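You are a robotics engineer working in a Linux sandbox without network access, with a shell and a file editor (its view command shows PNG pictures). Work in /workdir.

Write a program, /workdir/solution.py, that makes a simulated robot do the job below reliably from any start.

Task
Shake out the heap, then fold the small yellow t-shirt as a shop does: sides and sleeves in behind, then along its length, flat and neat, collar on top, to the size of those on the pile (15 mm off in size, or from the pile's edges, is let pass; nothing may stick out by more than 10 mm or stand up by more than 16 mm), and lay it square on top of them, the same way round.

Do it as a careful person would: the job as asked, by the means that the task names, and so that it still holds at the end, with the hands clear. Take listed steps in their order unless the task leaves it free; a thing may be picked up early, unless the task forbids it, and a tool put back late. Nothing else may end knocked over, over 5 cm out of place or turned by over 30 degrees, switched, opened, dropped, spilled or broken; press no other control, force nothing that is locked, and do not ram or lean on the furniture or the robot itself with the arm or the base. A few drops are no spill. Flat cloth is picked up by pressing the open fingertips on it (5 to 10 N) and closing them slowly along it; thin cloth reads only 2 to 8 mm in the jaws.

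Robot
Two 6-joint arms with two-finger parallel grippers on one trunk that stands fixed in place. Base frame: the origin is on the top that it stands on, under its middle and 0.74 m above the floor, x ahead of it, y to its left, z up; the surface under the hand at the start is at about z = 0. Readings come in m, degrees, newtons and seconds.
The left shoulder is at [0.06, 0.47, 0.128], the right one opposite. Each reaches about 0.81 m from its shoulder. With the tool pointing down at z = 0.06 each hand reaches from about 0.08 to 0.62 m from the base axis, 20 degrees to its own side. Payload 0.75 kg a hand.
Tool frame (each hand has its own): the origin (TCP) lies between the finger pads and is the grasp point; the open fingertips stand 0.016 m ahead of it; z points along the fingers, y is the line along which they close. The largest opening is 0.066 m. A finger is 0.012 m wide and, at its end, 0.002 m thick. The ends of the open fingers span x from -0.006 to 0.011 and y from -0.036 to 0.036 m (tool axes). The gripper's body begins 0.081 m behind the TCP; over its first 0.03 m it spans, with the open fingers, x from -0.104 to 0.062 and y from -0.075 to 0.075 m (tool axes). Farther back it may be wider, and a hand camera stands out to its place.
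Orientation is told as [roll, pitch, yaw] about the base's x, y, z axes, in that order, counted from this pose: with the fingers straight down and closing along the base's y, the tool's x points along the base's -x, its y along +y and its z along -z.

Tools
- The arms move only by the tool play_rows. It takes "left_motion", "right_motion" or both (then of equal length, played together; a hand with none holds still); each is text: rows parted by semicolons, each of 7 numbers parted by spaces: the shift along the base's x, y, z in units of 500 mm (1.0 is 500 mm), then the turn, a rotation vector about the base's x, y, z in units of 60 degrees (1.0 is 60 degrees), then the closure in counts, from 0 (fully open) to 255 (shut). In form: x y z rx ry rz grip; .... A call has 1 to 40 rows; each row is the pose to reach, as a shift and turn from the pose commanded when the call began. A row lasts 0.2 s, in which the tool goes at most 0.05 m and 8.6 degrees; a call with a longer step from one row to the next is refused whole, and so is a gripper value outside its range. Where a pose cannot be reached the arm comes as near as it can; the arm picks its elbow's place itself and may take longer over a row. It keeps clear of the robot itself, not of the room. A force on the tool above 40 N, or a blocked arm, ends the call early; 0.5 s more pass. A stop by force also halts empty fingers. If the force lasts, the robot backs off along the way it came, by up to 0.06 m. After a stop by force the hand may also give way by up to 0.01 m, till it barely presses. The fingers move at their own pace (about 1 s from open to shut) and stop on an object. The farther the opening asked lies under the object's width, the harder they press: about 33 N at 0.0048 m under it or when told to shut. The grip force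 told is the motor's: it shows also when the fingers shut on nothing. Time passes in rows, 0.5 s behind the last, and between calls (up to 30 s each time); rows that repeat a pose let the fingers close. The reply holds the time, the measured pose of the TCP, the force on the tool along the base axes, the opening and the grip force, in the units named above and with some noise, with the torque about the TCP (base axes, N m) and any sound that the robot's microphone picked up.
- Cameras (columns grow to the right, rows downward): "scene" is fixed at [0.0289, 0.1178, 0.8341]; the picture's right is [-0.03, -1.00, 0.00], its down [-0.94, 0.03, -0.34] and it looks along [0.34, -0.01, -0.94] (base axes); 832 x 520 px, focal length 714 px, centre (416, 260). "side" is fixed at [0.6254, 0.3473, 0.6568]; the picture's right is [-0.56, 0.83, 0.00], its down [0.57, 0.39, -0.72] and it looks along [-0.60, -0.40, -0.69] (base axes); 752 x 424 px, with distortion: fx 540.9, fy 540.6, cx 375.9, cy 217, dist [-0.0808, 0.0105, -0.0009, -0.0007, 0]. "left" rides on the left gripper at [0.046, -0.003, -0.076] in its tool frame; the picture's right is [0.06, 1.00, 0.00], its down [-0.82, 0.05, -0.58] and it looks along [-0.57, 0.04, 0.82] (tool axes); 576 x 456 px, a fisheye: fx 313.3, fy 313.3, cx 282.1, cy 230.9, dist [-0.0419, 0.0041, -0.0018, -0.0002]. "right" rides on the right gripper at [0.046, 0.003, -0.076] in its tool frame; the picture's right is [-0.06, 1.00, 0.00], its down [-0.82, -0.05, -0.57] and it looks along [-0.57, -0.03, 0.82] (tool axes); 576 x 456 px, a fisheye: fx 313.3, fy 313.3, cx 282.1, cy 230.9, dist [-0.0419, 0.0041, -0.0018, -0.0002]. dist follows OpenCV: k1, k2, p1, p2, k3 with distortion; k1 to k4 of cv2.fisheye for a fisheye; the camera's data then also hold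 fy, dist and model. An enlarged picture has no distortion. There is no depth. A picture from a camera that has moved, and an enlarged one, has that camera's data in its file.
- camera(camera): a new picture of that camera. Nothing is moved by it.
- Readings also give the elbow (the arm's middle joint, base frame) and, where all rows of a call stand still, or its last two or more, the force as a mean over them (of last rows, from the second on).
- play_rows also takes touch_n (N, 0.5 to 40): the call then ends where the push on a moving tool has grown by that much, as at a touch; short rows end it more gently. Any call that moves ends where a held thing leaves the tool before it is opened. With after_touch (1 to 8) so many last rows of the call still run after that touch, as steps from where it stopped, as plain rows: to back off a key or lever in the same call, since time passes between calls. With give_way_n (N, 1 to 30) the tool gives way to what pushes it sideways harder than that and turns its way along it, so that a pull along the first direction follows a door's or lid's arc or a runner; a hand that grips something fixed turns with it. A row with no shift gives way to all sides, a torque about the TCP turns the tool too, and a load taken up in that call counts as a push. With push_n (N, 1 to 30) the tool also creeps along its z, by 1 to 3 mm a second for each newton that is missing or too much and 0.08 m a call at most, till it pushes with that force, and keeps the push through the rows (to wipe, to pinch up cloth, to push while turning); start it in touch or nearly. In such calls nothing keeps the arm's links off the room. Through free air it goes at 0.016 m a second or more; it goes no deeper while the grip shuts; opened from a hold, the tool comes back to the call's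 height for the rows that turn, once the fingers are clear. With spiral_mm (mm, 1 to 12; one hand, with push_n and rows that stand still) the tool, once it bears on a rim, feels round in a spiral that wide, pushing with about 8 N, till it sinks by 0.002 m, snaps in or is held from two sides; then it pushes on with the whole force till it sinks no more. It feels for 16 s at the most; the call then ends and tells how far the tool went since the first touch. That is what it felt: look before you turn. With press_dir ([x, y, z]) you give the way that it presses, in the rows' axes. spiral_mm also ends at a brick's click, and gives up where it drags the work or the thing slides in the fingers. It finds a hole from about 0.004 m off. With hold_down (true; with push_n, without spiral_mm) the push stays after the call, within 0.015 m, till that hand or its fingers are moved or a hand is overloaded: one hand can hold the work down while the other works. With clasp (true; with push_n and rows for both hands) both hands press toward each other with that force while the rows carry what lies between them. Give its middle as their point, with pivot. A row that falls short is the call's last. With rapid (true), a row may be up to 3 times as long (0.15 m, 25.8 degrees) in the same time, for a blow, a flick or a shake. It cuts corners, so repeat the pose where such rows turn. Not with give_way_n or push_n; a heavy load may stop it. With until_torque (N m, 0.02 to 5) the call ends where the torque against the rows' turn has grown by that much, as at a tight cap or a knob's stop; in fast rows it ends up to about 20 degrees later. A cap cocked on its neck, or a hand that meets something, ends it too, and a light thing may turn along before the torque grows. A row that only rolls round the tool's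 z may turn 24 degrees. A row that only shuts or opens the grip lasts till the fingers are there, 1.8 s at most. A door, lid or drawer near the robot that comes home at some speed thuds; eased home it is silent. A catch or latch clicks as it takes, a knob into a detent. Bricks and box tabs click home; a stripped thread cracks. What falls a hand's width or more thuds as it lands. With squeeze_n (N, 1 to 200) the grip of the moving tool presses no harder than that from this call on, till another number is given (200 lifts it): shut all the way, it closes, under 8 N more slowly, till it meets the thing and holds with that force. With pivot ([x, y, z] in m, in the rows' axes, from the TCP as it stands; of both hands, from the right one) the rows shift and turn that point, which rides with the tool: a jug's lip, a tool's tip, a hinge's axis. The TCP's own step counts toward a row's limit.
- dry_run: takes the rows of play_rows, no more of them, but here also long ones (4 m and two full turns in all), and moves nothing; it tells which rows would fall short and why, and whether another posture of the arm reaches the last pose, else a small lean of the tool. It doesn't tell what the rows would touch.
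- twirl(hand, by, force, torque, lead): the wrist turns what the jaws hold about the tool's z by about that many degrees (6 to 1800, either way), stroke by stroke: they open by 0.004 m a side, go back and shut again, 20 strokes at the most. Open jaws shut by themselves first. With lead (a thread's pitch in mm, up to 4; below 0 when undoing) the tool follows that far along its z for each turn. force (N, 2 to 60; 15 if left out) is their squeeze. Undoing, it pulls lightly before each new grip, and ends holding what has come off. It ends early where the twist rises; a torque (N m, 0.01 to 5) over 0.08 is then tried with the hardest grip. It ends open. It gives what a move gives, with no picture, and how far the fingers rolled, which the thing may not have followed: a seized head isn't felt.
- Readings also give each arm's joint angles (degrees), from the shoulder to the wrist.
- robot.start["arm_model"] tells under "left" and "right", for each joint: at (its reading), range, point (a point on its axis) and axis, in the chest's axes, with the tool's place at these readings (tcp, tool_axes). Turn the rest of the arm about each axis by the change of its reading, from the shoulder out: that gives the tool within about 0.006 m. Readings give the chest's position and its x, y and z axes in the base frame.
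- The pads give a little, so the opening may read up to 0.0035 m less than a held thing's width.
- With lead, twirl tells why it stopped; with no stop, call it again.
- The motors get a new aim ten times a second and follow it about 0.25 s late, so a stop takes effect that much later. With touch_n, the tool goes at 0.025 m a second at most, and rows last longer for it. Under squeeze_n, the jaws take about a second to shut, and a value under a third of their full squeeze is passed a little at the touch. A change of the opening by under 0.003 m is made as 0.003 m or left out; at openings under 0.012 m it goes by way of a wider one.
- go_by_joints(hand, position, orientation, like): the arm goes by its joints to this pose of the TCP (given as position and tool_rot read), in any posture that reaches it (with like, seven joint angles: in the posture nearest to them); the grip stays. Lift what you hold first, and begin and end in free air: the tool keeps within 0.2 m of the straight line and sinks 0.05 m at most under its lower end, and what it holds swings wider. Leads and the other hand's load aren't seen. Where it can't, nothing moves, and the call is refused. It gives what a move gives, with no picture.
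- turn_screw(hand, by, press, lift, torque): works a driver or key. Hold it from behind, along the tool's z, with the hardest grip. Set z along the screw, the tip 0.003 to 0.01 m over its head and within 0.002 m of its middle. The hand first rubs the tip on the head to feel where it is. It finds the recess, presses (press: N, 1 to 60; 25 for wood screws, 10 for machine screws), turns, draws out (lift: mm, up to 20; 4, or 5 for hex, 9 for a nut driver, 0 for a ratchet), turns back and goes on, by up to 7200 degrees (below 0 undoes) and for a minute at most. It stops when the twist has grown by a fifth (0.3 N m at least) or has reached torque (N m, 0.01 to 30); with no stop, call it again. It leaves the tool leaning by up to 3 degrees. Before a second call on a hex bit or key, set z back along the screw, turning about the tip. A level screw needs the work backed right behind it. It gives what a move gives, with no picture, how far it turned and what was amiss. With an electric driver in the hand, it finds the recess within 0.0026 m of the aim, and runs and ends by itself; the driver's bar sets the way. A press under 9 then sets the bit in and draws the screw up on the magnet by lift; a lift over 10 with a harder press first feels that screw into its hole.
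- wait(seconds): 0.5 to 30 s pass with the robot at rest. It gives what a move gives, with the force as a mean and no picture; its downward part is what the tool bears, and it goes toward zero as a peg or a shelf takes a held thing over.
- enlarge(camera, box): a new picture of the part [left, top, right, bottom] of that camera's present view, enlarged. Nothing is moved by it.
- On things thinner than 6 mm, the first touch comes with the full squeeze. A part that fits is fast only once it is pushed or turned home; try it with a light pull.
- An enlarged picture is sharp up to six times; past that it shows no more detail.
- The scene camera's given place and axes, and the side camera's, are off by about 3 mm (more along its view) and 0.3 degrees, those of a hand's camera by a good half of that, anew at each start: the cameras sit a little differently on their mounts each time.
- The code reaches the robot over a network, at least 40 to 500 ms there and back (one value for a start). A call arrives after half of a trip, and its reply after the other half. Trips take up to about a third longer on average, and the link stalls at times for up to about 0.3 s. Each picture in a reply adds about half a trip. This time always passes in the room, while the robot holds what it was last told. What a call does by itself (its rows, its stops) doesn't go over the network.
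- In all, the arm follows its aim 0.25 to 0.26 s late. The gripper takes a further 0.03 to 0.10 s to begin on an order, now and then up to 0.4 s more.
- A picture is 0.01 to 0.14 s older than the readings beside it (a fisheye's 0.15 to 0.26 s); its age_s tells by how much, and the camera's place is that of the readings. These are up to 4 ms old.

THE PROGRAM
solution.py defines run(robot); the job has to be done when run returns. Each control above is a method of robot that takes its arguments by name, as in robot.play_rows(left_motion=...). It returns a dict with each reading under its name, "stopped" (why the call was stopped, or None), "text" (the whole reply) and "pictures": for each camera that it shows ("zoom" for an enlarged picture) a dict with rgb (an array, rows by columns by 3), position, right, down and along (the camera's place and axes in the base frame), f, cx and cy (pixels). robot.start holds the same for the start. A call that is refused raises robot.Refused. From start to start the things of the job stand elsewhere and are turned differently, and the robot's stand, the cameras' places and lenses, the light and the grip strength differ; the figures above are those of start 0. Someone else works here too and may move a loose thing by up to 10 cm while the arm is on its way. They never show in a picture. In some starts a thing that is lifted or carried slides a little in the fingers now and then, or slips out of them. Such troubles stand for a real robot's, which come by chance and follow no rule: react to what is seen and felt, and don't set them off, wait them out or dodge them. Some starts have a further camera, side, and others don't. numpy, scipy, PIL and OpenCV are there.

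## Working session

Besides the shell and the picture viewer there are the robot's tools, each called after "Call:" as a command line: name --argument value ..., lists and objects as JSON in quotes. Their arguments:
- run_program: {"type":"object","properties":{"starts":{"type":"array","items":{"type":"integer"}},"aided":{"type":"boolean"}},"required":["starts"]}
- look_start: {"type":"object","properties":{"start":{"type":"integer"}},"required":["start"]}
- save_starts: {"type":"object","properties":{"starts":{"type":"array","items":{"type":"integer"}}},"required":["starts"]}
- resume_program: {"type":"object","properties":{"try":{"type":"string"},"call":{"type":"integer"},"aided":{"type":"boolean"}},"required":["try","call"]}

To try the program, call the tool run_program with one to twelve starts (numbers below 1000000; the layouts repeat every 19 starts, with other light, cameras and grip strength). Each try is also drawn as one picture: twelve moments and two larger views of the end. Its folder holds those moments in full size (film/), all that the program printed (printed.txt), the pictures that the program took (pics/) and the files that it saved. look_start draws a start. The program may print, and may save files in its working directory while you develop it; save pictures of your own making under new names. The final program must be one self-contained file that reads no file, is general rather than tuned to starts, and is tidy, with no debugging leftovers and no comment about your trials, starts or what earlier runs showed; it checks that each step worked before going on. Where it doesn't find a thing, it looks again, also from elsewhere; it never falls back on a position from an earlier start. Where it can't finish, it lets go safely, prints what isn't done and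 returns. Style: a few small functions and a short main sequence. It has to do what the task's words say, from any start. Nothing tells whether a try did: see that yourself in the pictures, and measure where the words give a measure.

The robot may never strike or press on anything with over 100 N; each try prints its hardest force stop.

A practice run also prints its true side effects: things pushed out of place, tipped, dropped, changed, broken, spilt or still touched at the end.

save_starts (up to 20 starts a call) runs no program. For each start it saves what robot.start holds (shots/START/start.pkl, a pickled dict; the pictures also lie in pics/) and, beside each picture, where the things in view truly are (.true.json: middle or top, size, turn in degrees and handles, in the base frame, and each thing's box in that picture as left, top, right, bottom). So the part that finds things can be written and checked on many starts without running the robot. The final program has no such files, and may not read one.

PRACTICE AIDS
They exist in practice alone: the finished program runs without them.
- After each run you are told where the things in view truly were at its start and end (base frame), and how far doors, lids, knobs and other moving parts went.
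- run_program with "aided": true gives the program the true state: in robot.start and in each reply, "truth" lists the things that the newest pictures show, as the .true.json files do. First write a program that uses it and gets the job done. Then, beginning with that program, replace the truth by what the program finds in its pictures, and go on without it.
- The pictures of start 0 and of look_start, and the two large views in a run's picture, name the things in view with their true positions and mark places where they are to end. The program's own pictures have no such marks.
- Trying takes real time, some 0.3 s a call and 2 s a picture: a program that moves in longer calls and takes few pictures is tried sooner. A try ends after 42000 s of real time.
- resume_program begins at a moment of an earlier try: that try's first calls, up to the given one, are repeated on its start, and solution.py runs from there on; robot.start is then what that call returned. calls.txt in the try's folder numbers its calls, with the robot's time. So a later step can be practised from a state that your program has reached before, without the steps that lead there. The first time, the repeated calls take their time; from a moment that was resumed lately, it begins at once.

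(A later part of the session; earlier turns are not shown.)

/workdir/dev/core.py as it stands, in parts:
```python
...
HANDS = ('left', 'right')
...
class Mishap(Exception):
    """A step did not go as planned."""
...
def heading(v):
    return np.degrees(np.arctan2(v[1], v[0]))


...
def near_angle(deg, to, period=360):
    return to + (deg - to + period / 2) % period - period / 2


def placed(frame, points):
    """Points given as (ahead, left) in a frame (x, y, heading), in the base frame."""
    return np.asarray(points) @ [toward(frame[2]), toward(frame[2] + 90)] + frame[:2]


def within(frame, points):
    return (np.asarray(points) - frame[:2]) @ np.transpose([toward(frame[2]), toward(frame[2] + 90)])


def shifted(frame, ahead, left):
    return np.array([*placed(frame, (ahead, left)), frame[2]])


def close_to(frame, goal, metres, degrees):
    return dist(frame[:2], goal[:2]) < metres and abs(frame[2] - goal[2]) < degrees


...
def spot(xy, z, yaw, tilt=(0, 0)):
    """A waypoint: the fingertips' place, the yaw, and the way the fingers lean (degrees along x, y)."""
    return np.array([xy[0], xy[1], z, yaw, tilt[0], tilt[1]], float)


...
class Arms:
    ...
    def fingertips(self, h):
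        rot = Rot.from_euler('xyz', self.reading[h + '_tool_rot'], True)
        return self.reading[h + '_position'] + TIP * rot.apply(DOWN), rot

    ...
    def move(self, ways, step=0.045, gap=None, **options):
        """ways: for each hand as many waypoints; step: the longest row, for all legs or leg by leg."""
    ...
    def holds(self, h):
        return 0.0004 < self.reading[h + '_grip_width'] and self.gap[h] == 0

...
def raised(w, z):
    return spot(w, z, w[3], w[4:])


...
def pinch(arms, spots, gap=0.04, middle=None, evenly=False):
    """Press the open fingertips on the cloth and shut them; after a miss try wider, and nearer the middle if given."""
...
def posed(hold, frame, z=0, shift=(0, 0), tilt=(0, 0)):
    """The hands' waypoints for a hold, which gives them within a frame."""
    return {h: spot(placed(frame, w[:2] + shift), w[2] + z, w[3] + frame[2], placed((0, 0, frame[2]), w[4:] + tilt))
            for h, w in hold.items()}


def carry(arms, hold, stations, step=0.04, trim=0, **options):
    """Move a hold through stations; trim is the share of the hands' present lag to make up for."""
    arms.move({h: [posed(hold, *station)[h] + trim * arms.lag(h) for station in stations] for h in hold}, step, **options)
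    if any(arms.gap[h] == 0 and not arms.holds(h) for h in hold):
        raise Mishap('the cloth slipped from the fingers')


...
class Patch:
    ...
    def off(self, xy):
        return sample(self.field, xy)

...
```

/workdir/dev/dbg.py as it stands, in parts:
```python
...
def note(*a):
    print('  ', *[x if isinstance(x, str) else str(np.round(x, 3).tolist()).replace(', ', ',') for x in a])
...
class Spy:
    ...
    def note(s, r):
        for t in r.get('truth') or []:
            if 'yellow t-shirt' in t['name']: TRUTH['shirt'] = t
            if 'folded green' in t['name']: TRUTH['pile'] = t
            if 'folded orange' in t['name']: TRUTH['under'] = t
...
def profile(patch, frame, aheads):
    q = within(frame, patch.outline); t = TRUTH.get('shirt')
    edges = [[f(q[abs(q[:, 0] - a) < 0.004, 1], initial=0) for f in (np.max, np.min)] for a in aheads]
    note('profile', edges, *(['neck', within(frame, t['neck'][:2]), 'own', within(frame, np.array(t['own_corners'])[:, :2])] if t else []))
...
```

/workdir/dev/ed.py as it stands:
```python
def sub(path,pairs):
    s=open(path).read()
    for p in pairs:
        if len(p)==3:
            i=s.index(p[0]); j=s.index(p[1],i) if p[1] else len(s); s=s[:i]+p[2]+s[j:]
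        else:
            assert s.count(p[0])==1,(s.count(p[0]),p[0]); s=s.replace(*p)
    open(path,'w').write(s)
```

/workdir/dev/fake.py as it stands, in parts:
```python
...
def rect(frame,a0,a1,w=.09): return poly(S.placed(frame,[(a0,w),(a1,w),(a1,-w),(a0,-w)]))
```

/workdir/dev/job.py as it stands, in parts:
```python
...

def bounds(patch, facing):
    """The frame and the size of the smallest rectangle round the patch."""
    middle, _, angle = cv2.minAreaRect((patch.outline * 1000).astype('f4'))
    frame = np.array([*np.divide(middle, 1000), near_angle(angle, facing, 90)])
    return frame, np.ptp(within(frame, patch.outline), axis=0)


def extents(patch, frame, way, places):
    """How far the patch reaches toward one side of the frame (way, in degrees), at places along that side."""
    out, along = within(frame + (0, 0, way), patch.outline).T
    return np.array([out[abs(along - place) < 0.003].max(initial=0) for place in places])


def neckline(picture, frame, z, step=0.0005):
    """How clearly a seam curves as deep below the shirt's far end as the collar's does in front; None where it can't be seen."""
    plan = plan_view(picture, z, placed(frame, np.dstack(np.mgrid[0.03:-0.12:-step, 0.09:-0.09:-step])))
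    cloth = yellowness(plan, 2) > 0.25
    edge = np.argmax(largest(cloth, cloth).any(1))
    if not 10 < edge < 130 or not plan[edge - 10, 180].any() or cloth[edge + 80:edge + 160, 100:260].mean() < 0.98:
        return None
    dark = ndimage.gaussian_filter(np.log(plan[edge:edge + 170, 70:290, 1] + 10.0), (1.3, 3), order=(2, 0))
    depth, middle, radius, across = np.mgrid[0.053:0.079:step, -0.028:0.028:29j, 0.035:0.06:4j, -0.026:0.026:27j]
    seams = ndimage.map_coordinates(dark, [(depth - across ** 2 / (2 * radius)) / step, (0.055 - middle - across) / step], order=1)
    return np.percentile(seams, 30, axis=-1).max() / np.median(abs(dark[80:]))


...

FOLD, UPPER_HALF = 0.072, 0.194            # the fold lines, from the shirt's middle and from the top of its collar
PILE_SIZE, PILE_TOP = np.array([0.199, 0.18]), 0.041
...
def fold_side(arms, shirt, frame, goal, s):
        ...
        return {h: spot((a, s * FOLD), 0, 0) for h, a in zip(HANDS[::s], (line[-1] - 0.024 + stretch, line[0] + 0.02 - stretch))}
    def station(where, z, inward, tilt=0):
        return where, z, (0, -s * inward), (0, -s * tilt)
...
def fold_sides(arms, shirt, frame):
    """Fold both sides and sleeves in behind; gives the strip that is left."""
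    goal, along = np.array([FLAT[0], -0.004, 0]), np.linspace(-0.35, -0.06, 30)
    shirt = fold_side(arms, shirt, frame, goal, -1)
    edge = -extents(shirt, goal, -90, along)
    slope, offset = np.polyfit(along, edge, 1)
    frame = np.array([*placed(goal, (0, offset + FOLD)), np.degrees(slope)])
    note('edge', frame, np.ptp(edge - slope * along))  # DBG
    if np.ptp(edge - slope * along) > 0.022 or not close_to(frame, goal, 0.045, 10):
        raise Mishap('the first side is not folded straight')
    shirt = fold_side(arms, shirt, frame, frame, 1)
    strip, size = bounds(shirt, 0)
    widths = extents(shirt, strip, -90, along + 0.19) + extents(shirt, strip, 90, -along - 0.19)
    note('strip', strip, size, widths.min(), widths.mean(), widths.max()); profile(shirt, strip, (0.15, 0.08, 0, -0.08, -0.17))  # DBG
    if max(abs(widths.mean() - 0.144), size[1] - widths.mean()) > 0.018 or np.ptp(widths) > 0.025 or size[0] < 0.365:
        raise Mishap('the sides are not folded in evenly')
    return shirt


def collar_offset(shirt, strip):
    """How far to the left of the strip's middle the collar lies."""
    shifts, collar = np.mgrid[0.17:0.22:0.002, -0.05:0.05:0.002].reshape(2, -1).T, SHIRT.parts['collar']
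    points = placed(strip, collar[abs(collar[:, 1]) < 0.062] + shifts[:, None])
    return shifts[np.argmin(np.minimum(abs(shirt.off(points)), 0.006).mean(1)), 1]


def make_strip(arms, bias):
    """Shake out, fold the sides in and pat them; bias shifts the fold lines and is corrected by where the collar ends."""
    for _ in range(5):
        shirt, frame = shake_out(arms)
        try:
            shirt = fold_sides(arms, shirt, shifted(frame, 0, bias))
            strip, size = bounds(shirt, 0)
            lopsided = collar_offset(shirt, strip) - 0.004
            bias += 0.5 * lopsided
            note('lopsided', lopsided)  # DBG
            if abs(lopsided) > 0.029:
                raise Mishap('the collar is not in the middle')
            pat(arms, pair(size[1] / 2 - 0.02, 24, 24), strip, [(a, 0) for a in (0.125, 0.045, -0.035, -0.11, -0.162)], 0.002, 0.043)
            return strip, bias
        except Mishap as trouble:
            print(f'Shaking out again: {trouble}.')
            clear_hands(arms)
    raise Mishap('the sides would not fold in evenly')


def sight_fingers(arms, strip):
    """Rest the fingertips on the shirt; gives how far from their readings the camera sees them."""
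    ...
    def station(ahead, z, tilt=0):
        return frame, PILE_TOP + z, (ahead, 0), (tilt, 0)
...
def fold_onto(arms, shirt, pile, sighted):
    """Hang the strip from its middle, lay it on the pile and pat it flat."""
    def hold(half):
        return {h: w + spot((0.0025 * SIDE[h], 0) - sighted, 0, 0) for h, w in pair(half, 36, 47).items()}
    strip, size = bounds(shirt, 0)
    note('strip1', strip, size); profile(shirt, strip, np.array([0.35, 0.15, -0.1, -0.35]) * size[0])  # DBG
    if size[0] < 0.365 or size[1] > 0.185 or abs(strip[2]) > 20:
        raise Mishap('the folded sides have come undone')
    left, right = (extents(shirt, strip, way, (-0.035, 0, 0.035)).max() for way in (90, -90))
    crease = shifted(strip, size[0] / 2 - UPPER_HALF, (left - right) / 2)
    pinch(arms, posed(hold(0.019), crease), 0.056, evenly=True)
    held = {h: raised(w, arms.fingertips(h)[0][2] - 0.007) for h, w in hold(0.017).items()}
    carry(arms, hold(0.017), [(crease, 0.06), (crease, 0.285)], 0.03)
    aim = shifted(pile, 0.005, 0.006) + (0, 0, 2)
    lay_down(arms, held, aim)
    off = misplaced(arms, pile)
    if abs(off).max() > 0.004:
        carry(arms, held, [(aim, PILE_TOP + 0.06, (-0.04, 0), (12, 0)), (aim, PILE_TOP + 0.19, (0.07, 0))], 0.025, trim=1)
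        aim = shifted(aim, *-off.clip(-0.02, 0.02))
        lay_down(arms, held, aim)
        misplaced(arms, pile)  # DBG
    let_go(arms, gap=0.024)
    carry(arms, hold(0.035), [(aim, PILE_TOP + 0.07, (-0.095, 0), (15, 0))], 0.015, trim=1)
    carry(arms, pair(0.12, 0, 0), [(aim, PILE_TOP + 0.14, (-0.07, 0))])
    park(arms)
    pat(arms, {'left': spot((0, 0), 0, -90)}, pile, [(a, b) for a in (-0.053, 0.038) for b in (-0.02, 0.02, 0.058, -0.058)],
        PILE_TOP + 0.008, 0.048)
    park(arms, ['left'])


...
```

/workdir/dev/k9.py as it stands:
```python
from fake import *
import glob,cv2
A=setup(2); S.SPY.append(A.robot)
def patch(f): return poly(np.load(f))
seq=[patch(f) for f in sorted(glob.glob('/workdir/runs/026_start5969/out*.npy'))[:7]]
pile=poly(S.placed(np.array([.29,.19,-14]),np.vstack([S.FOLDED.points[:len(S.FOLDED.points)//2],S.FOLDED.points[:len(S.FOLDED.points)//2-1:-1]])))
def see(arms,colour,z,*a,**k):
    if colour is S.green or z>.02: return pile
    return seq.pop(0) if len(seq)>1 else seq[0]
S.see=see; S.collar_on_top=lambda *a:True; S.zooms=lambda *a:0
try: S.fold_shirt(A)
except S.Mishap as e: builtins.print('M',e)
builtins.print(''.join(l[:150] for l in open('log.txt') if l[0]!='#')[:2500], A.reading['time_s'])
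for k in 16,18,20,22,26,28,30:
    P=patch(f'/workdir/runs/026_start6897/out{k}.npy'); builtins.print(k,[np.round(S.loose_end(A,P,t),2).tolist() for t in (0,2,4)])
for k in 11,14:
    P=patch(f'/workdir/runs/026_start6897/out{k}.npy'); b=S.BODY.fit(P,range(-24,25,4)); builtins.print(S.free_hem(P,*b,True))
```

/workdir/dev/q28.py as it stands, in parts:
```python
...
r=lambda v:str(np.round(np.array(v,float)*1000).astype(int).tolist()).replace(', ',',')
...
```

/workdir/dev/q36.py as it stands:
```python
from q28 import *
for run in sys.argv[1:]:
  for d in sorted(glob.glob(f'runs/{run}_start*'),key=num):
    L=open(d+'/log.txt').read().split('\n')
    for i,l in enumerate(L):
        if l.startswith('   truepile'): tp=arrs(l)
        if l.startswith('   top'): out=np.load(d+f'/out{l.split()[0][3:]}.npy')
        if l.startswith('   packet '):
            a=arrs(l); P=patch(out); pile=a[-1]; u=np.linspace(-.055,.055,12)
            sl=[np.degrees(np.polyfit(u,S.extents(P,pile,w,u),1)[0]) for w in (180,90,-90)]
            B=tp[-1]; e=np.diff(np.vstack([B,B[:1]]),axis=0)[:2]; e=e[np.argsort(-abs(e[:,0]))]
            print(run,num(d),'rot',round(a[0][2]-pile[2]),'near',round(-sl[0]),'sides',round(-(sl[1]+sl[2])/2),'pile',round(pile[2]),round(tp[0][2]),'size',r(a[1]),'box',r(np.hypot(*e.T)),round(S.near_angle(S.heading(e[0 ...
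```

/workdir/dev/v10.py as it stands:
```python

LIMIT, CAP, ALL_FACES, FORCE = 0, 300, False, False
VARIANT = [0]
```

View /workdir/dev/m.png

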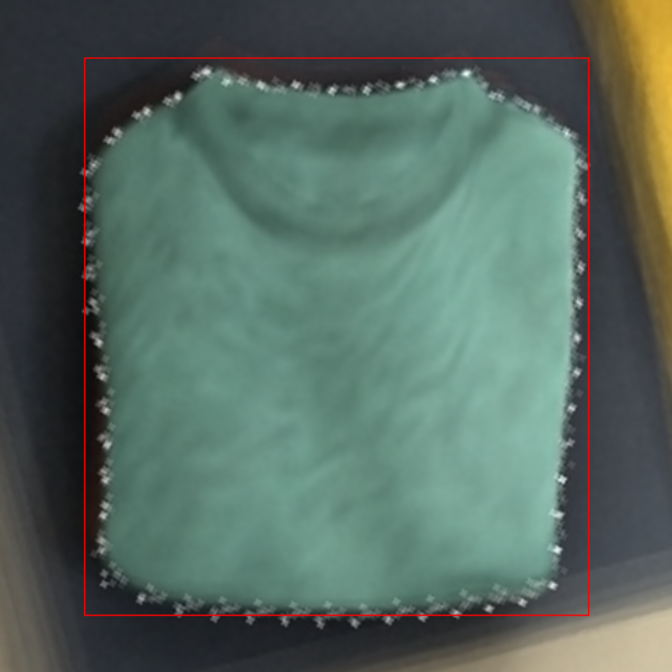

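```bash
cd /workdir; cp dev/job.py dev/job_028.py
cat > /tmp/e.py <<'EOF'
import sys; sys.path.insert(0,'dev')
from ed import sub
sub('dev/job.py',[
("def bounds","def neckline",'''def edges(patch, frame, aheads):
    """Where the patch's left and right edges lie within the frame, at places along it."""
    ahead, left = within(frame, patch.outline).T
    return np.array([[end(left[abs(ahead - a) < 0.003], initial=0) for a in aheads] for end in (np.max, np.min)])


def bounds(patch, facing):
    """The frame and the size of the rectangle round the patch that is parallel to its middle line."""
    frame = np.array([*patch.middle, facing])
    for _ in range(2):
        along = np.linspace(-0.35, 0.3, 20) * np.ptp(within(frame, patch.outline)[:, 0])
        frame[2] += np.degrees(np.polyfit(along, edges(patch, frame, along).mean(0), 1)[0])
    seen = within(frame, patch.outline)
    return shifted(frame, *(seen.max(0) + seen.min(0)) / 2), np.ptp(seen, axis=0)


'''),
("FOLD, UPPER_HALF = ","    def station(where",'''UPPER_HALF = 0.194                         # from the top of the collar to the fold across
PILE_SIZE, PILE_TOP = np.array([0.199, 0.18]), 0.041


def fold_line(ahead):
    """How far from the shirt's middle the sides are folded; less toward the hem, so that it hides under the shoulders."""
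    return 0.082 + 0.057 * ahead


def pair(half, left, right, ahead=0):
    """A hold from both sides, the fingers leaning inward by so many degrees."""
    return {'left': spot((ahead, half), 0, -90, (0, -left)), 'right': spot((ahead, -half), 0, 90, (0, right))}


def pat(arms, holds, frame, z, gap):
    """Press the creases down with the open fingertips, in each of the holds."""
    stations = [posed(holds[0], frame, z + 0.11)] + [posed(hold, frame, z + up) for hold in holds for up in (0.055, 0.018, 0, 0, 0.055)]
    arms.move({h: [station[h] for station in stations] for h in holds[0]}, 0.048, gap)


def fold_side(arms, shirt, frame, goal, s):
    """Lift the shirt along a fold line, so that the side and sleeve hang, and lay it down over them."""
    line = np.arange(-0.45, 0.03, 0.001)
    line = line[shirt.off(placed(frame, np.c_[line, s * fold_line(line)])) < 0]
    if len(line) < 320:
        raise Mishap('the shirt has not stayed flat')
    def hold(stretch):
        ends = line[-1] - 0.024 + stretch, line[0] + 0.02 - stretch
        return {h: spot((a, s * fold_line(a)), 0, 0) for h, a in zip(HANDS[::s], ends)}
'''),
("    edge = -extents(shirt, goal","def collar_offset",'''    middle = edges(shirt, goal, along)[1] + fold_line(along)
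    slope, offset = np.polyfit(along, middle, 1)
    frame = shifted(goal, 0, offset) + (0, 0, np.degrees(slope))
    note('edge', frame, np.ptp(middle - slope * along))  # DBG
    if np.ptp(middle - slope * along) > 0.022 or not close_to(frame, goal, 0.045, 10):
        raise Mishap('the first side is not folded straight')
    shirt = fold_side(arms, shirt, frame, frame, 1)
    strip, size = bounds(shirt, 0)
    excess = np.ptp(edges(shirt, strip, along + size[0] / 2), axis=0) - 2 * fold_line(along)
    note('strip', strip, size, excess.min(), excess.mean(), excess.max()); profile(shirt, strip, (0.15, 0.08, 0, -0.08, -0.17))  # DBG
    if abs(excess).max() > 0.022 or size[0] < 0.365 or size[1] > 0.185:
        raise Mishap('the sides are not folded in evenly')
    return shirt


'''),
("            pat(arms, pair(size[1]","            return strip, bias",'''            places = np.array([0.125, 0.045, -0.035, -0.11, -0.162])
            widths = np.ptp(edges(shirt, strip, places), axis=0).clip(0.12)
            pat(arms, [pair(width / 2 - 0.016, 28, 28, a) for a, width in zip(places, widths)], strip, 0.002, 0.043)
'''),
("    if size[0] < 0.365 or size[1] > 0.185 or abs(strip[2]) > 20:","    aim = shifted(pile, 0.005",'''    if size[0] < 0.365 or size[1] > 0.195 or abs(strip[2]) > 20:
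        raise Mishap('the folded sides have come undone')
    crease = shifted(strip, size[0] / 2 - UPPER_HALF, edges(shirt, strip, (-0.035, 0, 0.035)).mean())
    pinch(arms, posed(hold(0.021), crease), 0.056, evenly=True)
    held = {h: raised(w, arms.fingertips(h)[0][2] - 0.007) for h, w in hold(0.019).items()}
    carry(arms, hold(0.019), [(crease, 0.06), (crease, 0.285)], 0.03)
'''),
("    pat(arms, {'left': spot((0, 0)","        PILE_TOP + 0.008",'''    pat(arms, [{'left': spot((a, b), 0, -90)} for a in (-0.053, 0.038) for b in (-0.02, 0.02, 0.058, -0.058)], pile,
'''),
("shifted(pile, 0.005, 0.006) + (0, 0, 2)","shifted(pile, 0.004, 0.005) + (0, 0, 1)"),
])
EOF
python3 /tmp/e.py; grep -n "extents\|FOLD\b" dev/job.py dev/dbg.py; cat dev/core.py dev/job.py dev/dbg.py dev/v10.py > solution.py; cat dev/k7.py; sed -i 's/S.extents(P,pile,w,u)/ext(P,pile,w,u)/' dev/q36.py; cat >> /dev/null; python3 - <<'EOF'
s=open('/workdir/dev/q36.py').read()
s=s.replace("from q28 import *\n","from q28 import *\ndef ext(patch, frame, way, places):\n    out, along = within(frame + (0, 0, way), patch.outline).T\n    return np.array([out[abs(along - place) < 0.003].max(initial=0) for place in places])\n")
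s=s.replace(",'box',r(np.hypot(*e.T)),round(S.near_angle(S.heading(e[0]),0,180)),r(B.mean(0))",",'own',r(S.bounds(P,pile[2])[1]),round(S.bounds(P,pile[2])[0][2]-pile[2])")
open('/workdir/dev/q36.py','w').write(s)
EOF
python3 dev/q36.py 028
```

```text
from fake import *
A=setup(2); S.SPY.append(A.robot); S.touch_pictures=lambda *a:0
pa=A.play
def play(rows,**k):
    if len(rows)==2:
        g=[];o=[]
        for (a,_),(b,_) in zip(*rows.values()):
            P=[];oo=[]
            for h,w in zip(rows,(a,b)):
                p,r=A.pose_at(h,w); P.append(p+r.apply([[.104,y,z] for y in np.linspace(-.03,.03,7) for z in (.081,.096,.111)]))
                z=r.apply(S.DOWN); oo+=[np.degrees(np.arccos(min(1,-z[2]))),1000*S.dist(p+S.TIP*z,w[:3])]
            g.append(((P[0][:,1].min()-P[1][:,1].max()),S.dist(P[0][:,None],P[1]).min())); o.append(oo)
        builtins.print(np.round(a[:3],3),np.round(np.min(g,0)*1000).astype(int).tolist(),np.round(np.min(o,0))[::2],np.round(np.max(o,0)))
    pa(rows,**k)
A.play=play
for st,p in [([.32,-.004,0],[.285,.21,-13]),([.32,-.004,0],[.305,.2,-10])]:
  st,p=np.array(st),np.array(p)
  S.see=lambda *a,**k:rect(p+[0.015,-.015,0],-.1,.1,.088)
  S.sight_fingers(A,st); S.fold_onto(A,rect(st,-.195,.195,.075),p,{h:np.zeros(6) for h in S.HANDS}); builtins.print()
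print(''.join(l for l in open('log.txt') if '!!' in l), A.reading['time_s'])
028 1983 rot 0 near -5 sides -2 pile -15 -15 size [206,178] own [206,179] -3 mid [-10,-2]
028 2106 rot 2 near 0 sides 0 pile -15 -15 size [204,163] own [206,162] 0 mid [-1,-1]
028 3829 rot -6 near -5 sides -6 pile -11 -13 size [205,149] own [205,149] -6 mid [3,-1]
028 3929 rot 0 near -1 sides 1 pile -15 -15 size [206,181] own [207,181] 1 mid [3,2]
028 3952 rot 0 near -4 sides 0 pile -14 -14 size [207,163] own [207,164] 1 mid [3,-1]
028 3987 rot -4 near 0 sides -4 pile -15 -15 size [203,198] own [204,198] -3 mid [5,-4]
028 5701 rot 9 near 7 sides 4 pile -15 -17 size [210,174] own [215,171] 4 mid [1,-4]
028 5835 rot 2 near 8 sides 2 pile -12 -13 size [210,201] own [210,201] 3 mid [-2,2]
028 5969 rot 5 near 3 sides 8 pile -15 -15 size [206,186] own [207,186] 7 mid [1,-3]
028 6506 rot -6 near -3 sides -1 pile -14 -14 size [209,175] own [213,174] -1 mid [0,3]
028 6782 rot 1 near -3 sides 1 pile -14 -15 size [206,179] own [207,179] 0 mid [-4,3]
```

```bash
cd /workdir; sed -i 's/pair(width \/ 2 - 0.016, 28, 28, a)/pair(width \/ 2 - 0.016, 31, 33, a)/' dev/job.py; cat dev/core.py dev/job.py dev/dbg.py dev/v10.py > solution.py; cd dev; python3 - <<'EOF'
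s=open('k7.py').read()
s=s.replace("for st,p in [([.32,-.004,0],[.285,.21,-13]),([.32,-.004,0],[.305,.2,-10])]:","for st,p in [([.32,-.004,0],[.29,.19,-14])]:")
s=s.replace("S.sight_fingers(A,st); S.fold_onto(A,rect(st,-.195,.195,.075),p,{h:np.zeros(6) for h in S.HANDS})","S.pat(A,[S.pair(w/2-.016,31,33,a) for a,w in zip([0.125, 0.045, -0.035, -0.11, -0.162],[.15,.14,.13,.12,.12])],st,.002,.043); S.sight_fingers(A,st); S.fold_onto(A,rect(st,-.195,.195,.075),p,np.zeros(2))")
open('k7.py','w').write(s)
EOF
python3 k7.py | cut -c1-150 | head -24; python3 k9.py 2>&1 | head -12
```

```text
[0.158 0.04  0.057] [14, 14] [3. 3.] [31.  0. 33.  0.]
[0.32  0.032 0.033] [29, 29] [35. 36.] [47.  0. 47.  0.]
[0.32  0.032 0.014] [69, 73] [48. 48.] [48.  0. 48.  0.]
[0.32  0.032 0.003] [69, 73] [48. 48.] [48.  0. 48.  0.]
[0.32  0.032 0.003] [69, 72] [47. 47.] [48.  0. 48.  0.]
[0.32  0.032 0.06 ] [70, 72] [47. 47.] [47.  0. 47.  0.]
[0.28 0.47 0.2 ] [72, 72] [0. 0.] [47.  0. 47.  0.]
[0.324 0.017 0.033] [15, 16] [3. 4.] [36.  0. 47.  0.]
[0.324 0.017 0.014] [12, 16] [37. 48.] [37.  0. 48.  0.]
[0.324 0.017 0.003] [12, 16] [37. 48.] [37.  0. 48.  0.]
[0.324 0.017 0.003] [12, 15] [36. 47.] [37.  0. 48.  0.]
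[0.324 0.017 0.003] [14, 15] [36. 47.] [36.  0. 47.  0.]
[0.324 0.015 0.285] [11, 12] [36. 47.] [36.  0. 47.  0.]
[0.441 0.18  0.247] [0, 11] [36. 47.] [36.  0. 60.  0.]
[0.414 0.186 0.197] [5, 21] [36. 51.] [36.  0. 57.  0.]
[0.36  0.198 0.175] [-4, 12] [36. 47.] [36.  0. 48.  0.]
[0.296 0.213 0.134] [-4, 11] [36. 47.] [36.  0. 47.  0.]
[0.234 0.228 0.063] [-8, 7] [37. 48.] [41.  0. 51.  0.]
[0.37  0.196 0.227] [-6, 8] [36. 47.] [39.  0. 50.  0.]
[0.433 0.19  0.247] [10, 26] [36. 53.] [36.  0. 61.  0.]
[0.406 0.196 0.197] [7, 23] [36. 52.] [36.  0. 58.  0.]
[0.352 0.209 0.175] [-4, 12] [36. 47.] [36.  0. 50.  0.]
[0.288 0.224 0.134] [-4, 11] [36. 47.] [36.  0. 47.  0.]
[0.225 0.238 0.063] [-8, 7] [37. 48.] [41.  0. 51.  0.]
M the shirt would not lie flat
   fit [0.419,0.168,33.027] [0.912,0.222,0.0,0.0,0.0] [0.631,0.212,29.243] [0.429,0.333] 0.027
   rope 0.368
   fit [0.363,-0.079,-129.232] [1.0,1.0,0.533,0.472,0.292] [0.66,0.16,23.613] [0.464,0.75] 0.084
   fit [0.649,0.054,0.148] [0.0,0.056,0.4,1.0,1.0] [0.649,0.056,0.481] [1.0,1.0] 0.091
   fit [0.513,0.023,-1.714] [1.0,0.944,0.1,1.0,1.0] [0.512,0.03,-0.617] [1.0,1.0] 0.114
   settle right 14.0 14.002 [6.974,-4.794] [0.0,0.004] [-0.002,-0.002]
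   settle left 13.999 13.999 [6.982,-6.983] [0.0,0.0] [-0.005,-0.001]
   edge [0.515,0.005,2.358] 0.002
   settle left 13.998 14.022 [6.623,-7.342] [-0.001,0.035] [-0.0,-0.003]
   settle right 13.999 13.999 [6.983,-6.983] [0.0,0.0] [0.002,-0.002]
   strip [0.326,0.009,0.666] [0.395,0.161] -0.002 0.015 0.028
```

Call:
run_program --starts '[1983,2106,3829,3929,3987,5701,5835,5969,6506,6782,6640,3952]' --aided true

```text
start 1983: the program ran to its end; ended at 297 s after 137 calls; force stops 0; side effects: none; picture: runs/029_start1983/film.png
truly, at the start (base frame, m): small yellow t-shirt middle [0.337, 0.096, 0.023], its own corners (two of the hem, then the upper outer ends) [[0.302, 0.012, 0.002], [0.391, 0.035, 0.015], [0.441, 0.091, 0.01], [0.234, 0.125, 0.001]], the middle of its top edge [0.426, 0.164, 0.013], 24% lying open; lens fluid bottle middle [0.345, -0.217, 0.037], turned -90.0 degrees; white dropper nozzle middle [0.275, -0.217, 0.014], turned 90.0 degrees; blue dropper cap middle [0.21, -0.217, 0.01], turned 90.0 degrees; folded green t-shirt middle [0.415, 0.385, 0.03], turned -104.0 degrees; folded orange t-shirt middle [0.42, 0.389, 0.01], turned -106.0 degrees; green tray middle [0.515, -0.31, 0.011], turned -90.0 degrees
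truly, at the end (base frame, m): small yellow t-shirt middle [0.402, 0.38, 0.057], its own corners (two of the hem, then the upper outer ends) [[0.477, 0.353, 0.051], [0.48, 0.326, 0.047], [0.467, 0.389, 0.056], [0.401, 0.346, 0.063]], the middle of its top edge [0.479, 0.314, 0.05], 24% lying open; blue dropper cap middle [0.21, -0.217, 0.01], turned 90.0 degrees; white dropper nozzle middle [0.275, -0.217, 0.014], turned 90.0 degrees; lens fluid bottle middle [0.345, -0.217, 0.037], turned -90.0 degrees; red cloth middle [0.301, -0.399, 0.017], its own corners [[0.217, -0.335, 0.01], [0.269, -0.381, 0.001], [0.283, -0.527, 0.001], [0.404, -0.385, 0.001]], 29% lying open; green tray middle [0.515, -0.31, 0.011], turned -90.0 degrees; folded green t-shirt middle [0.424, 0.384, 0.03], turned -112.0 degrees; folded orange t-shirt middle [0.424, 0.386, 0.01], turned -114.0 degrees

start 2106: the program ran to its end; ended at 324 s after 134 calls; force stops 0; side effects: none; picture: runs/029_start2106/film.png
truly, at the start (base frame, m): small yellow t-shirt middle [0.346, 0.108, 0.025], its own corners (two of the hem, then the upper outer ends) [[0.316, 0.096, 0.001], [0.286, 0.022, 0.002], [0.274, 0.07, 0.005], [0.394, 0.145, 0.008]], the middle of its top edge [0.237, 0.109, 0.002], 25% lying open; lens fluid bottle middle [0.345, -0.217, 0.037], turned -90.0 degrees; white dropper nozzle middle [0.275, -0.217, 0.014], turned 90.0 degrees; blue dropper cap middle [0.21, -0.217, 0.01], turned 90.0 degrees; green tray middle [0.515, -0.31, 0.011], turned -90.0 degrees; folded green t-shirt middle [0.434, 0.465, 0.03], turned -114.0 degrees; red cloth middle [0.301, -0.399, 0.017], its own corners [[0.217, -0.335, 0.01], [0.269, -0.381, 0.001], [0.283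, -0.527, 0.001], [0.403, -0.385, 0.001]], 29% lying open; folded orange t-shirt middle [0.437, 0.467, 0.01], turned -117.0 degrees
truly, at the end (base frame, m): small yellow t-shirt middle [0.326, 0.04, 0.005], its own corners (two of the hem, then the upper outer ends) [[0.132, 0.185, 0.002], [0.121, -0.097, 0.008], [0.444, -0.099, 0.024], [0.444, 0.216, 0.014]], the middle of its top edge [0.498, 0.035, 0.002], 90% lying open; blue dropper cap middle [0.21, -0.217, 0.01], turned 90.0 degrees; white dropper nozzle middle [0.275, -0.217, 0.014], turned 90.0 degrees; folded green t-shirt middle [0.434, 0.465, 0.03], turned -114.0 degrees; red cloth middle [0.301, -0.399, 0.017], its own corners [[0.217, -0.335, 0.01], [0.269, -0.381, 0.001], [0.283, -0.527, 0.001], [0.403, -0.385, 0.001]], 29% lying open; lens fluid bottle middle [0.345, -0.217, 0.037], turned -90.0 degrees; folded orange t-shirt middle [0.437, 0.467, 0.01], turned -117.0 degrees; green tray middle [0.515, -0.31, 0.011], turned -90.0 degrees

start 3829: the program ran to its end; ended at 316 s after 148 calls; force stops 0; side effects: none; picture: runs/029_start3829/film.png
truly, at the start (base frame, m): small yellow t-shirt middle [0.345, 0.106, 0.023], its own corners (two of the hem, then the upper outer ends) [[0.421, 0.056, 0.002], [0.414, 0.148, 0.015], [0.369, 0.206, 0.01], [0.296, 0.01, 0.001]], the middle of its top edge [0.294, 0.205, 0.013], 24% lying open; lens fluid bottle middle [0.345, -0.217, 0.037], turned -90.0 degrees; white dropper nozzle middle [0.275, -0.217, 0.014], turned 90.0 degrees; blue dropper cap middle [0.21, -0.217, 0.01], turned 90.0 degrees; folded green t-shirt middle [0.396, 0.43, 0.03], turned -60.0 degrees; folded orange t-shirt middle [0.397, 0.437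, 0.01], turned -62.0 degrees; green tray middle [0.515, -0.31, 0.011], turned -90.0 degrees; red cloth middle [0.301, -0.399, 0.017], its own corners [[0.217, -0.335, 0.01], [0.269, -0.381, 0.001], [0.283, -0.527, 0.001], [0.404, -0.385, 0.001]], 29% lying open
truly, at the end (base frame, m): small yellow t-shirt middle [0.392, 0.423, 0.055], its own corners (two of the hem, then the upper outer ends) [[0.483, 0.451, 0.053], [0.468, 0.44, 0.049], [0.413, 0.455, 0.059], [0.458, 0.399, 0.055]], the middle of its top edge [0.478, 0.463, 0.058], 25% lying open; blue dropper cap middle [0.21, -0.217, 0.01], turned 90.0 degrees; white dropper nozzle middle [0.275, -0.217, 0.014], turned 90.0 degrees; red cloth middle [0.301, -0.399, 0.017], its own corners [[0.217, -0.335, 0.01], [0.269, -0.381, 0.001], [0.283, -0.527, 0.001], [0.404, -0.385, 0.001]], 29% lying open; lens fluid bottle middle [0.345, -0.217, 0.037], turned -90.0 degrees; green tray middle [0.515, -0.31, 0.011], turned -90.0 degrees; folded green t-shirt middle [0.397, 0.427, 0.03], turned -68.0 degrees; folded orange t-shirt middle [0.397, 0.435, 0.01], turned -70.0 degrees; nylon glide ring middle [0.12, -0.645, 0.006], turned 90.0 degrees

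start 3929: the program ran to its end; ended at 363 s after 157 calls; force stops 0; side effects: none; picture: runs/029_start3929/film.png
truly, at the start (base frame, m): small yellow t-shirt middle [0.338, 0.114, 0.023], its own corners (two of the hem, then the upper outer ends) [[0.414, 0.165, 0.002], [0.327, 0.194, 0.014], [0.255, 0.176, 0.01], [0.407, 0.032, 0.001]], the middle of its top edge [0.227, 0.106, 0.013], 24% lying open; lens fluid bottle middle [0.345, -0.217, 0.037], turned -90.0 degrees; white dropper nozzle middle [0.275, -0.217, 0.014], turned 90.0 degrees; folded green t-shirt middle [0.385, 0.462, 0.03], turned -105.0 degrees; blue dropper cap middle [0.21, -0.217, 0.01], turned 90.0 degrees; folded orange t-shirt middle [0.389, 0.466, 0.01], turned -107.0 degrees; green tray middle [0.515, -0.31, 0.011], turned -90.0 degrees; red cloth middle [0.301, -0.399, 0.017], its own corners [[0.217, -0.335, 0.01], [0.269, -0.381, 0.001], [0.283, -0.527, 0.001], [0.404, -0.385, 0.001]], 29% lying open
truly, at the end (base frame, m): small yellow t-shirt middle [0.372, 0.456, 0.053], its own corners (two of the hem, then the upper outer ends) [[0.454, 0.438, 0.05], [0.432, 0.387, 0.05], [0.428, 0.448, 0.05], [0.423, 0.405, 0.051]], the middle of its top edge [0.457, 0.413, 0.042], 26% lying open; blue dropper cap middle [0.21, -0.217, 0.01], turned 90.0 degrees; white dropper nozzle middle [0.275, -0.217, 0.014], turned 90.0 degrees; red cloth middle [0.301, -0.399, 0.017], its own corners [[0.217, -0.335, 0.01], [0.269, -0.381, 0.001], [0.283, -0.527, 0.001], [0.404, -0.385, 0.001]], 29% lying open; lens fluid bottle middle [0.345, -0.217, 0.037], turned -90.0 degrees; green tray middle [0.515, -0.31, 0.011], turned -90.0 degrees; folded green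 t-shirt middle [0.384, 0.46, 0.03], turned -114.0 degrees; folded orange t-shirt middle [0.384, 0.459, 0.01], turned -115.0 degrees

start 3987: the program ran to its end; ended at 307 s after 124 calls; force stops 0; side effects: none; picture: runs/029_start3987/film.png
truly, at the start (base frame, m): small yellow t-shirt middle [0.346, 0.108, 0.025], its own corners (two of the hem, then the upper outer ends) [[0.316, 0.096, 0.001], [0.286, 0.022, 0.002], [0.274, 0.07, 0.005], [0.394, 0.146, 0.008]], the middle of its top edge [0.237, 0.109, 0.002], 25% lying open; lens fluid bottle middle [0.345, -0.217, 0.037], turned -90.0 degrees; white dropper nozzle middle [0.275, -0.217, 0.014], turned 90.0 degrees; blue dropper cap middle [0.21, -0.217, 0.01], turned 90.0 degrees; folded green t-shirt middle [0.434, 0.466, 0.03], turned -114.0 degrees; folded orange t-shirt middle [0.437, 0.467, 0.01], turned -117.0 degrees; green tray middle [0.515, -0.31, 0.011], turned -90.0 degrees; red cloth middle [0.301, -0.399, 0.017], its own corners [[0.217, -0.335, 0.01], [0.269, -0.381, 0.001], [0.283, -0.527, 0.001], [0.404, -0.385, 0.001]], 29% lying open
truly, at the end (base frame, m): small yellow t-shirt middle [0.325, 0.054, 0.005], its own corners (two of the hem, then the upper outer ends) [[0.121, 0.178, 0.005], [0.129, -0.084, 0.006], [0.443, -0.036, 0.017], [0.431, 0.218, 0.001]], the middle of its top edge [0.495, 0.054, 0.002], 87% lying open; blue dropper cap middle [0.21, -0.217, 0.01], turned 90.0 degrees; white dropper nozzle middle [0.275, -0.217, 0.014], turned 90.0 degrees; folded green t-shirt middle [0.434, 0.466, 0.03], turned -114.0 degrees; red cloth middle [0.301, -0.399, 0.017], its own corners [[0.217, -0.335, 0.01], [0.269, -0.381, 0.001],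 [0.283, -0.527, 0.001], [0.404, -0.385, 0.001]], 29% lying open; lens fluid bottle middle [0.345, -0.217, 0.037], turned -90.0 degrees; folded orange t-shirt middle [0.437, 0.467, 0.01], turned -117.0 degrees; green tray middle [0.515, -0.31, 0.011], turned -90.0 degrees

start 5701: the program ran to its end; ended at 298 s after 147 calls; force stops 0; side effects: none; picture: runs/029_start5701/film.png
truly, at the start (base frame, m): small yellow t-shirt middle [0.339, 0.095, 0.025], its own corners (two of the hem, then the upper outer ends) [[0.325, 0.123, 0.001], [0.249, 0.149, 0.002], [0.296, 0.164, 0.005], [0.379, 0.049, 0.008]], the middle of its top edge [0.332, 0.203, 0.002], 25% lying open; lens fluid bottle middle [0.345, -0.217, 0.037], turned -90.0 degrees; folded green t-shirt middle [0.355, 0.475, 0.03], turned -114.0 degrees; white dropper nozzle middle [0.275, -0.217, 0.014], turned 90.0 degrees; blue dropper cap middle [0.21, -0.217, 0.01], turned 90.0 degrees; folded orange t-shirt middle [0.358, 0.477, 0.01], turned -116.0 degrees; green tray middle [0.515, -0.31, 0.011], turned -90.0 degrees; red cloth middle [0.301, -0.399, 0.017], its own corners [[0.217, -0.335, 0.01], [0.269, -0.381, 0.001], [0.283, -0.527, 0.001], [0.404, -0.385, 0.001]], 29% lying open
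truly, at the end (base frame, m): small yellow t-shirt middle [0.347, 0.481, 0.052], its own corners (two of the hem, then the upper outer ends) [[0.448, 0.493, 0.046], [0.418, 0.444, 0.052], [0.417, 0.462, 0.054], [0.39, 0.429, 0.058]], the middle of its top edge [0.439, 0.463, 0.044], 29% lying open; blue dropper cap middle [0.21, -0.217, 0.01], turned 90.0 degrees; white dropper nozzle middle [0.275, -0.217, 0.014], turned 90.0 degrees; red cloth middle [0.301, -0.399, 0.017], its own corners [[0.217, -0.335, 0.01], [0.269, -0.381, 0.001], [0.283, -0.527, 0.001], [0.404, -0.385, 0.001]], 29% lying open; lens fluid bottle middle [0.345, -0.217, 0.037], turned -90.0 degrees; green tray middle [0.515, -0.31, 0.011], turned -90.0 degrees; folded green t-shirt middle [0.352, 0.491, 0.03], turned -115.0 degrees; folded orange t-shirt middle [0.352, 0.486, 0.01], turned -116.0 degrees

start 5835: the program ran to its end; ended at 316 s after 129 calls; force stops 0; side effects: none; picture: runs/029_start5835/film.png
truly, at the start (base frame, m): small yellow t-shirt middle [0.345, 0.106, 0.023], its own corners (two of the hem, then the upper outer ends) [[0.421, 0.055, 0.002], [0.414, 0.147, 0.014], [0.37, 0.206, 0.01], [0.296, 0.01, 0.001]], the middle of its top edge [0.294, 0.205, 0.013], 24% lying open; lens fluid bottle middle [0.345, -0.217, 0.037], turned -90.0 degrees; white dropper nozzle middle [0.275, -0.217, 0.014], turned 90.0 degrees; blue dropper cap middle [0.21, -0.217, 0.01], turned 90.0 degrees; folded green t-shirt middle [0.373, 0.451, 0.03], turned -103.0 degrees; folded orange t-shirt middle [0.377, 0.454, 0.01], turned -105.0 degrees; green tray middle [0.515, -0.31, 0.011], turned -90.0 degrees; red cloth middle [0.301, -0.399, 0.017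], its own corners [[0.217, -0.335, 0.01], [0.269, -0.381, 0.001], [0.283, -0.527, 0.001], [0.403, -0.385, 0.001]], 29% lying open
truly, at the end (base frame, m): small yellow t-shirt middle [0.444, 0.06, 0.006], its own corners (two of the hem, then the upper outer ends) [[0.287, 0.227, 0.012], [0.239, -0.046, 0.002], [0.562, -0.1, 0.007], [0.506, 0.231, 0.013]], the middle of its top edge [0.479, 0.026, 0.006], 74% lying open; folded green t-shirt middle [0.373, 0.451, 0.03], turned -103.0 degrees; blue dropper cap middle [0.21, -0.217, 0.01], turned 90.0 degrees; folded orange t-shirt middle [0.377, 0.454, 0.01], turned -105.0 degrees; white dropper nozzle middle [0.275, -0.217, 0.014], turned 90.0 degrees; red cloth middle [0.301, -0.399, 0.017], its own corners [[0.217, -0.335, 0.01], [0.269, -0.381, 0.001], [0.283, -0.527, 0.001], [0.403, -0.385, 0.001]], 29% lying open; lens fluid bottle middle [0.345, -0.217, 0.037], turned -90.0 degrees; green tray middle [0.515, -0.31, 0.011], turned -90.0 degrees

start 5969: the program ran to its end; ended at 351 s after 144 calls; force stops 0; side effects: none; picture: runs/029_start5969/film.png
truly, at the start (base frame, m): small yellow t-shirt middle [0.335, 0.115, 0.023], its own corners (two of the hem, then the upper outer ends) [[0.392, 0.186, 0.002], [0.3, 0.187, 0.015], [0.238, 0.148, 0.01], [0.426, 0.058, 0.001]], the middle of its top edge [0.232, 0.073, 0.013], 24% lying open; lens fluid bottle middle [0.345, -0.217, 0.037], turned -90.0 degrees; white dropper nozzle middle [0.275, -0.217, 0.014], turned 90.0 degrees; blue dropper cap middle [0.21, -0.217, 0.01], turned 90.0 degrees; folded green t-shirt middle [0.324, 0.409, 0.03], turned -105.0 degrees; folded orange t-shirt middle [0.328, 0.412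, 0.01], turned -108.0 degrees; green tray middle [0.515, -0.31, 0.011], turned -90.0 degrees; red cloth middle [0.301, -0.399, 0.017], its own corners [[0.217, -0.335, 0.01], [0.269, -0.381, 0.001], [0.283, -0.527, 0.001], [0.403, -0.385, 0.001]], 29% lying open
truly, at the end (base frame, m): small yellow t-shirt middle [0.327, 0.412, 0.051], its own corners (two of the hem, then the upper outer ends) [[0.416, 0.432, 0.05], [0.405, 0.363, 0.05], [0.385, 0.413, 0.046], [0.38, 0.387, 0.05]], the middle of its top edge [0.423, 0.394, 0.043], 29% lying open; blue dropper cap middle [0.21, -0.217, 0.01], turned 90.0 degrees; white dropper nozzle middle [0.275, -0.217, 0.014], turned 90.0 degrees; red cloth middle [0.301, -0.399, 0.017], its own corners [[0.217, -0.335, 0.01], [0.269, -0.381, 0.001], [0.283, -0.527, 0.001], [0.403, -0.385, 0.001]], 29% lying open; lens fluid bottle middle [0.345, -0.217, 0.037], turned -90.0 degrees; folded green t-shirt middle [0.332, 0.414, 0.03], turned -98.0 degrees; folded orange t-shirt middle [0.336, 0.415, 0.01], turned -99.0 degrees; green tray middle [0.515, -0.31, 0.011], turned -90.0 degrees

start 6506: the program ran to its end; ended at 301 s after 149 calls; force stops 0; side effects: none; picture: runs/029_start6506/film.png
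truly, at the start (base frame, m): small yellow t-shirt middle [0.33, 0.115, 0.025], its own corners (two of the hem, then the upper outer ends) [[0.347, 0.089, 0.001], [0.426, 0.074, 0.002], [0.382, 0.052, 0.005], [0.283, 0.154, 0.008]], the middle of its top edge [0.352, 0.009, 0.002], 25% lying open; folded green t-shirt middle [0.417, 0.479, 0.03], turned -89.0 degrees; lens fluid bottle middle [0.345, -0.217, 0.037], turned -90.0 degrees; white dropper nozzle middle [0.275, -0.217, 0.014], turned 90.0 degrees; folded orange t-shirt middle [0.423, 0.485, 0.01], turned -92.0 degrees; blue dropper cap middle [0.21, -0.217, 0.01], turned 90.0 degrees
truly, at the end (base frame, m): small yellow t-shirt middle [0.421, 0.479, 0.053], its own corners (two of the hem, then the upper outer ends) [[0.53, 0.505, 0.05], [0.511, 0.453, 0.048], [0.472, 0.516, 0.053], [0.458, 0.444, 0.061]], the middle of its top edge [0.516, 0.481, 0.054], 27% lying open; blue dropper cap middle [0.21, -0.217, 0.01], turned 90.0 degrees; white dropper nozzle middle [0.275, -0.217, 0.014], turned 90.0 degrees; lens fluid bottle middle [0.345, -0.217, 0.037], turned -90.0 degrees; red cloth middle [0.301, -0.399, 0.017], its own corners [[0.217, -0.335, 0.01], [0.269, -0.381, 0.001], [0.283, -0.527, 0.001], [0.403, -0.385, 0.001]], 29% lying open; green tray middle [0.515, -0.31, 0.011], turned -90.0 degrees; folded green t-shirt middle [0.429, 0.48, 0.03], turned -91.0 degrees; folded orange t-shirt middle [0.433, 0.482, 0.01], turned -92.0 degrees

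start 6782: the program ran to its end; ended at 333 s after 145 calls; force stops 0; side effects: none; picture: runs/029_start6782/film.png
truly, at the start (base frame, m): small yellow t-shirt middle [0.342, 0.096, 0.025], its own corners (two of the hem, then the upper outer ends) [[0.32, 0.119, 0.001], [0.24, 0.121, 0.002], [0.28, 0.15, 0.005], [0.394, 0.065, 0.008]], the middle of its top edge [0.303, 0.197, 0.002], 25% lying open; folded green t-shirt middle [0.339, 0.39, 0.03], turned -105.0 degrees; lens fluid bottle middle [0.345, -0.217, 0.037], turned -90.0 degrees; folded orange t-shirt middle [0.343, 0.393, 0.01], turned -107.0 degrees; white dropper nozzle middle [0.275, -0.217, 0.014], turned 90.0 degrees; blue dropper cap middle [0.21, -0.217, 0.01], turned 90.0 degrees; green tray middle [0.515, -0.31, 0.011], turned -90.0 degrees; red cloth middle [0.301, -0.399, 0.017], its own corners [[0.217, -0.335, 0.01], [0.269, -0.381, 0.001], [0.283, -0.527, 0.001], [0.403, -0.385, 0.001]], 29% lying open
truly, at the end (base frame, m): small yellow t-shirt middle [0.454, 0.057, 0.006], its own corners (two of the hem, then the upper outer ends) [[0.267, 0.19, 0.003], [0.288, -0.104, 0.002], [0.514, -0.146, 0.008], [0.515, 0.245, 0.013]], the middle of its top edge [0.463, 0.077, 0.006], 71% lying open; folded green t-shirt middle [0.339, 0.39, 0.03], turned -105.0 degrees; blue dropper cap middle [0.21, -0.217, 0.01], turned 90.0 degrees; folded orange t-shirt middle [0.343, 0.393, 0.01], turned -107.0 degrees; white dropper nozzle middle [0.275, -0.217, 0.014], turned 90.0 degrees; lens fluid bottle middle [0.345, -0.217, 0.037], turned -90.0 degrees; red cloth middle [0.301, -0.399, 0.017], its own corners [[0.217, -0.335, 0.01], [0.269, -0.381, 0.001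], [0.283, -0.527, 0.001], [0.403, -0.385, 0.001]], 29% lying open; green tray middle [0.515, -0.31, 0.011], turned -90.0 degrees

start 6640: the program ran to its end; ended at 321 s after 139 calls; force stops 0; side effects: none; picture: runs/029_start6640/film.png
truly, at the start (base frame, m): small yellow t-shirt middle [0.341, 0.098, 0.023], its own corners (two of the hem, then the upper outer ends) [[0.347, 0.007, 0.002], [0.416, 0.067, 0.014], [0.436, 0.138, 0.01], [0.236, 0.079, 0.001]], the middle of its top edge [0.391, 0.198, 0.013], 24% lying open; lens fluid bottle middle [0.345, -0.217, 0.037], turned -90.0 degrees; white dropper nozzle middle [0.275, -0.217, 0.014], turned 90.0 degrees; blue dropper cap middle [0.21, -0.217, 0.01], turned 90.0 degrees; folded green t-shirt middle [0.323, 0.438, 0.03], turned -79.0 degrees; folded orange t-shirt middle [0.327, 0.448, 0.01], turned -81.0 degrees; green tray middle [0.515, -0.31, 0.011], turned -90.0 degrees; red cloth middle [0.301, -0.399, 0.017], its own corners [[0.217, -0.335, 0.01], [0.269, -0.381, 0.001], [0.283, -0.527, 0.001], [0.403, -0.385, 0.001]], 29% lying open
truly, at the end (base frame, m): small yellow t-shirt middle [0.332, 0.045, 0.005], its own corners (two of the hem, then the upper outer ends) [[0.127, 0.185, 0.002], [0.136, -0.101, 0.002], [0.448, -0.083, 0.023], [0.398, 0.201, 0.001]], the middle of its top edge [0.508, 0.043, 0.002], 91% lying open; folded green t-shirt middle [0.323, 0.438, 0.03], turned -79.0 degrees; folded orange t-shirt middle [0.327, 0.448, 0.01], turned -81.0 degrees; blue dropper cap middle [0.21, -0.217, 0.01], turned 90.0 degrees; white dropper nozzle middle [0.275, -0.217, 0.014], turned 90.0 degrees; red cloth middle [0.301, -0.399, 0.017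], its own corners [[0.217, -0.335, 0.01], [0.269, -0.381, 0.001], [0.283, -0.527, 0.001], [0.403, -0.385, 0.001]], 29% lying open; lens fluid bottle middle [0.345, -0.217, 0.037], turned -90.0 degrees; green tray middle [0.515, -0.31, 0.011], turned -90.0 degrees

start 3952: the program ran to its end; ended at 289 s after 155 calls; force stops 0; side effects: none; picture: runs/029_start3952/film.png
truly, at the start (base frame, m): small yellow t-shirt middle [0.334, 0.095, 0.023], its own corners (two of the hem, then the upper outer ends) [[0.269, 0.031, 0.002], [0.36, 0.019, 0.014], [0.426, 0.051, 0.01], [0.25, 0.163, 0.001]], the middle of its top edge [0.441, 0.124, 0.013], 24% lying open; lens fluid bottle middle [0.345, -0.217, 0.037], turned -90.0 degrees; white dropper nozzle middle [0.275, -0.217, 0.014], turned 90.0 degrees; blue dropper cap middle [0.21, -0.217, 0.01], turned 90.0 degrees; folded green t-shirt middle [0.339, 0.412, 0.03], turned -125.0 degrees; folded orange t-shirt middle [0.34, 0.416, 0.01], turned -128.0 degrees; red cloth middle [0.301, -0.399, 0.017], its own corners [[0.217, -0.335, 0.01], [0.269, -0.381, 0.001], [0.283, -0.527, 0.001], [0.403, -0.385, 0.001]], 29% lying open; green tray middle [0.515, -0.31, 0.011], turned -90.0 degrees
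truly, at the end (base frame, m): small yellow t-shirt middle [0.339, 0.409, 0.053], its own corners (two of the hem, then the upper outer ends) [[0.433, 0.372, 0.047], [0.39, 0.345, 0.051], [0.396, 0.405, 0.059], [0.365, 0.337, 0.058]], the middle of its top edge [0.428, 0.366, 0.048], 26% lying open; blue dropper cap middle [0.21, -0.217, 0.01], turned 90.0 degrees; white dropper nozzle middle [0.275, -0.217, 0.014], turned 90.0 degrees; red cloth middle [0.301, -0.399, 0.017], its own corners [[0.217, -0.335, 0.01], [0.269, -0.381, 0.001], [0.283, -0.527, 0.001], [0.403, -0.385, 0.001]], 29% lying open; lens fluid bottle middle [0.345, -0.217, 0.037], turned -90.0 degrees; folded green t-shirt middle [0.349, 0.405, 0.03], turned -117.0 degrees; folded orange t-shirt middle [0.35, 0.403, 0.01], turned -118.0 degrees; green tray middle [0.515, -0.31, 0.011], turned -90.0 degrees; nylon glide ring middle [0.12, -0.645, 0.006], turned 90.0 degrees
```

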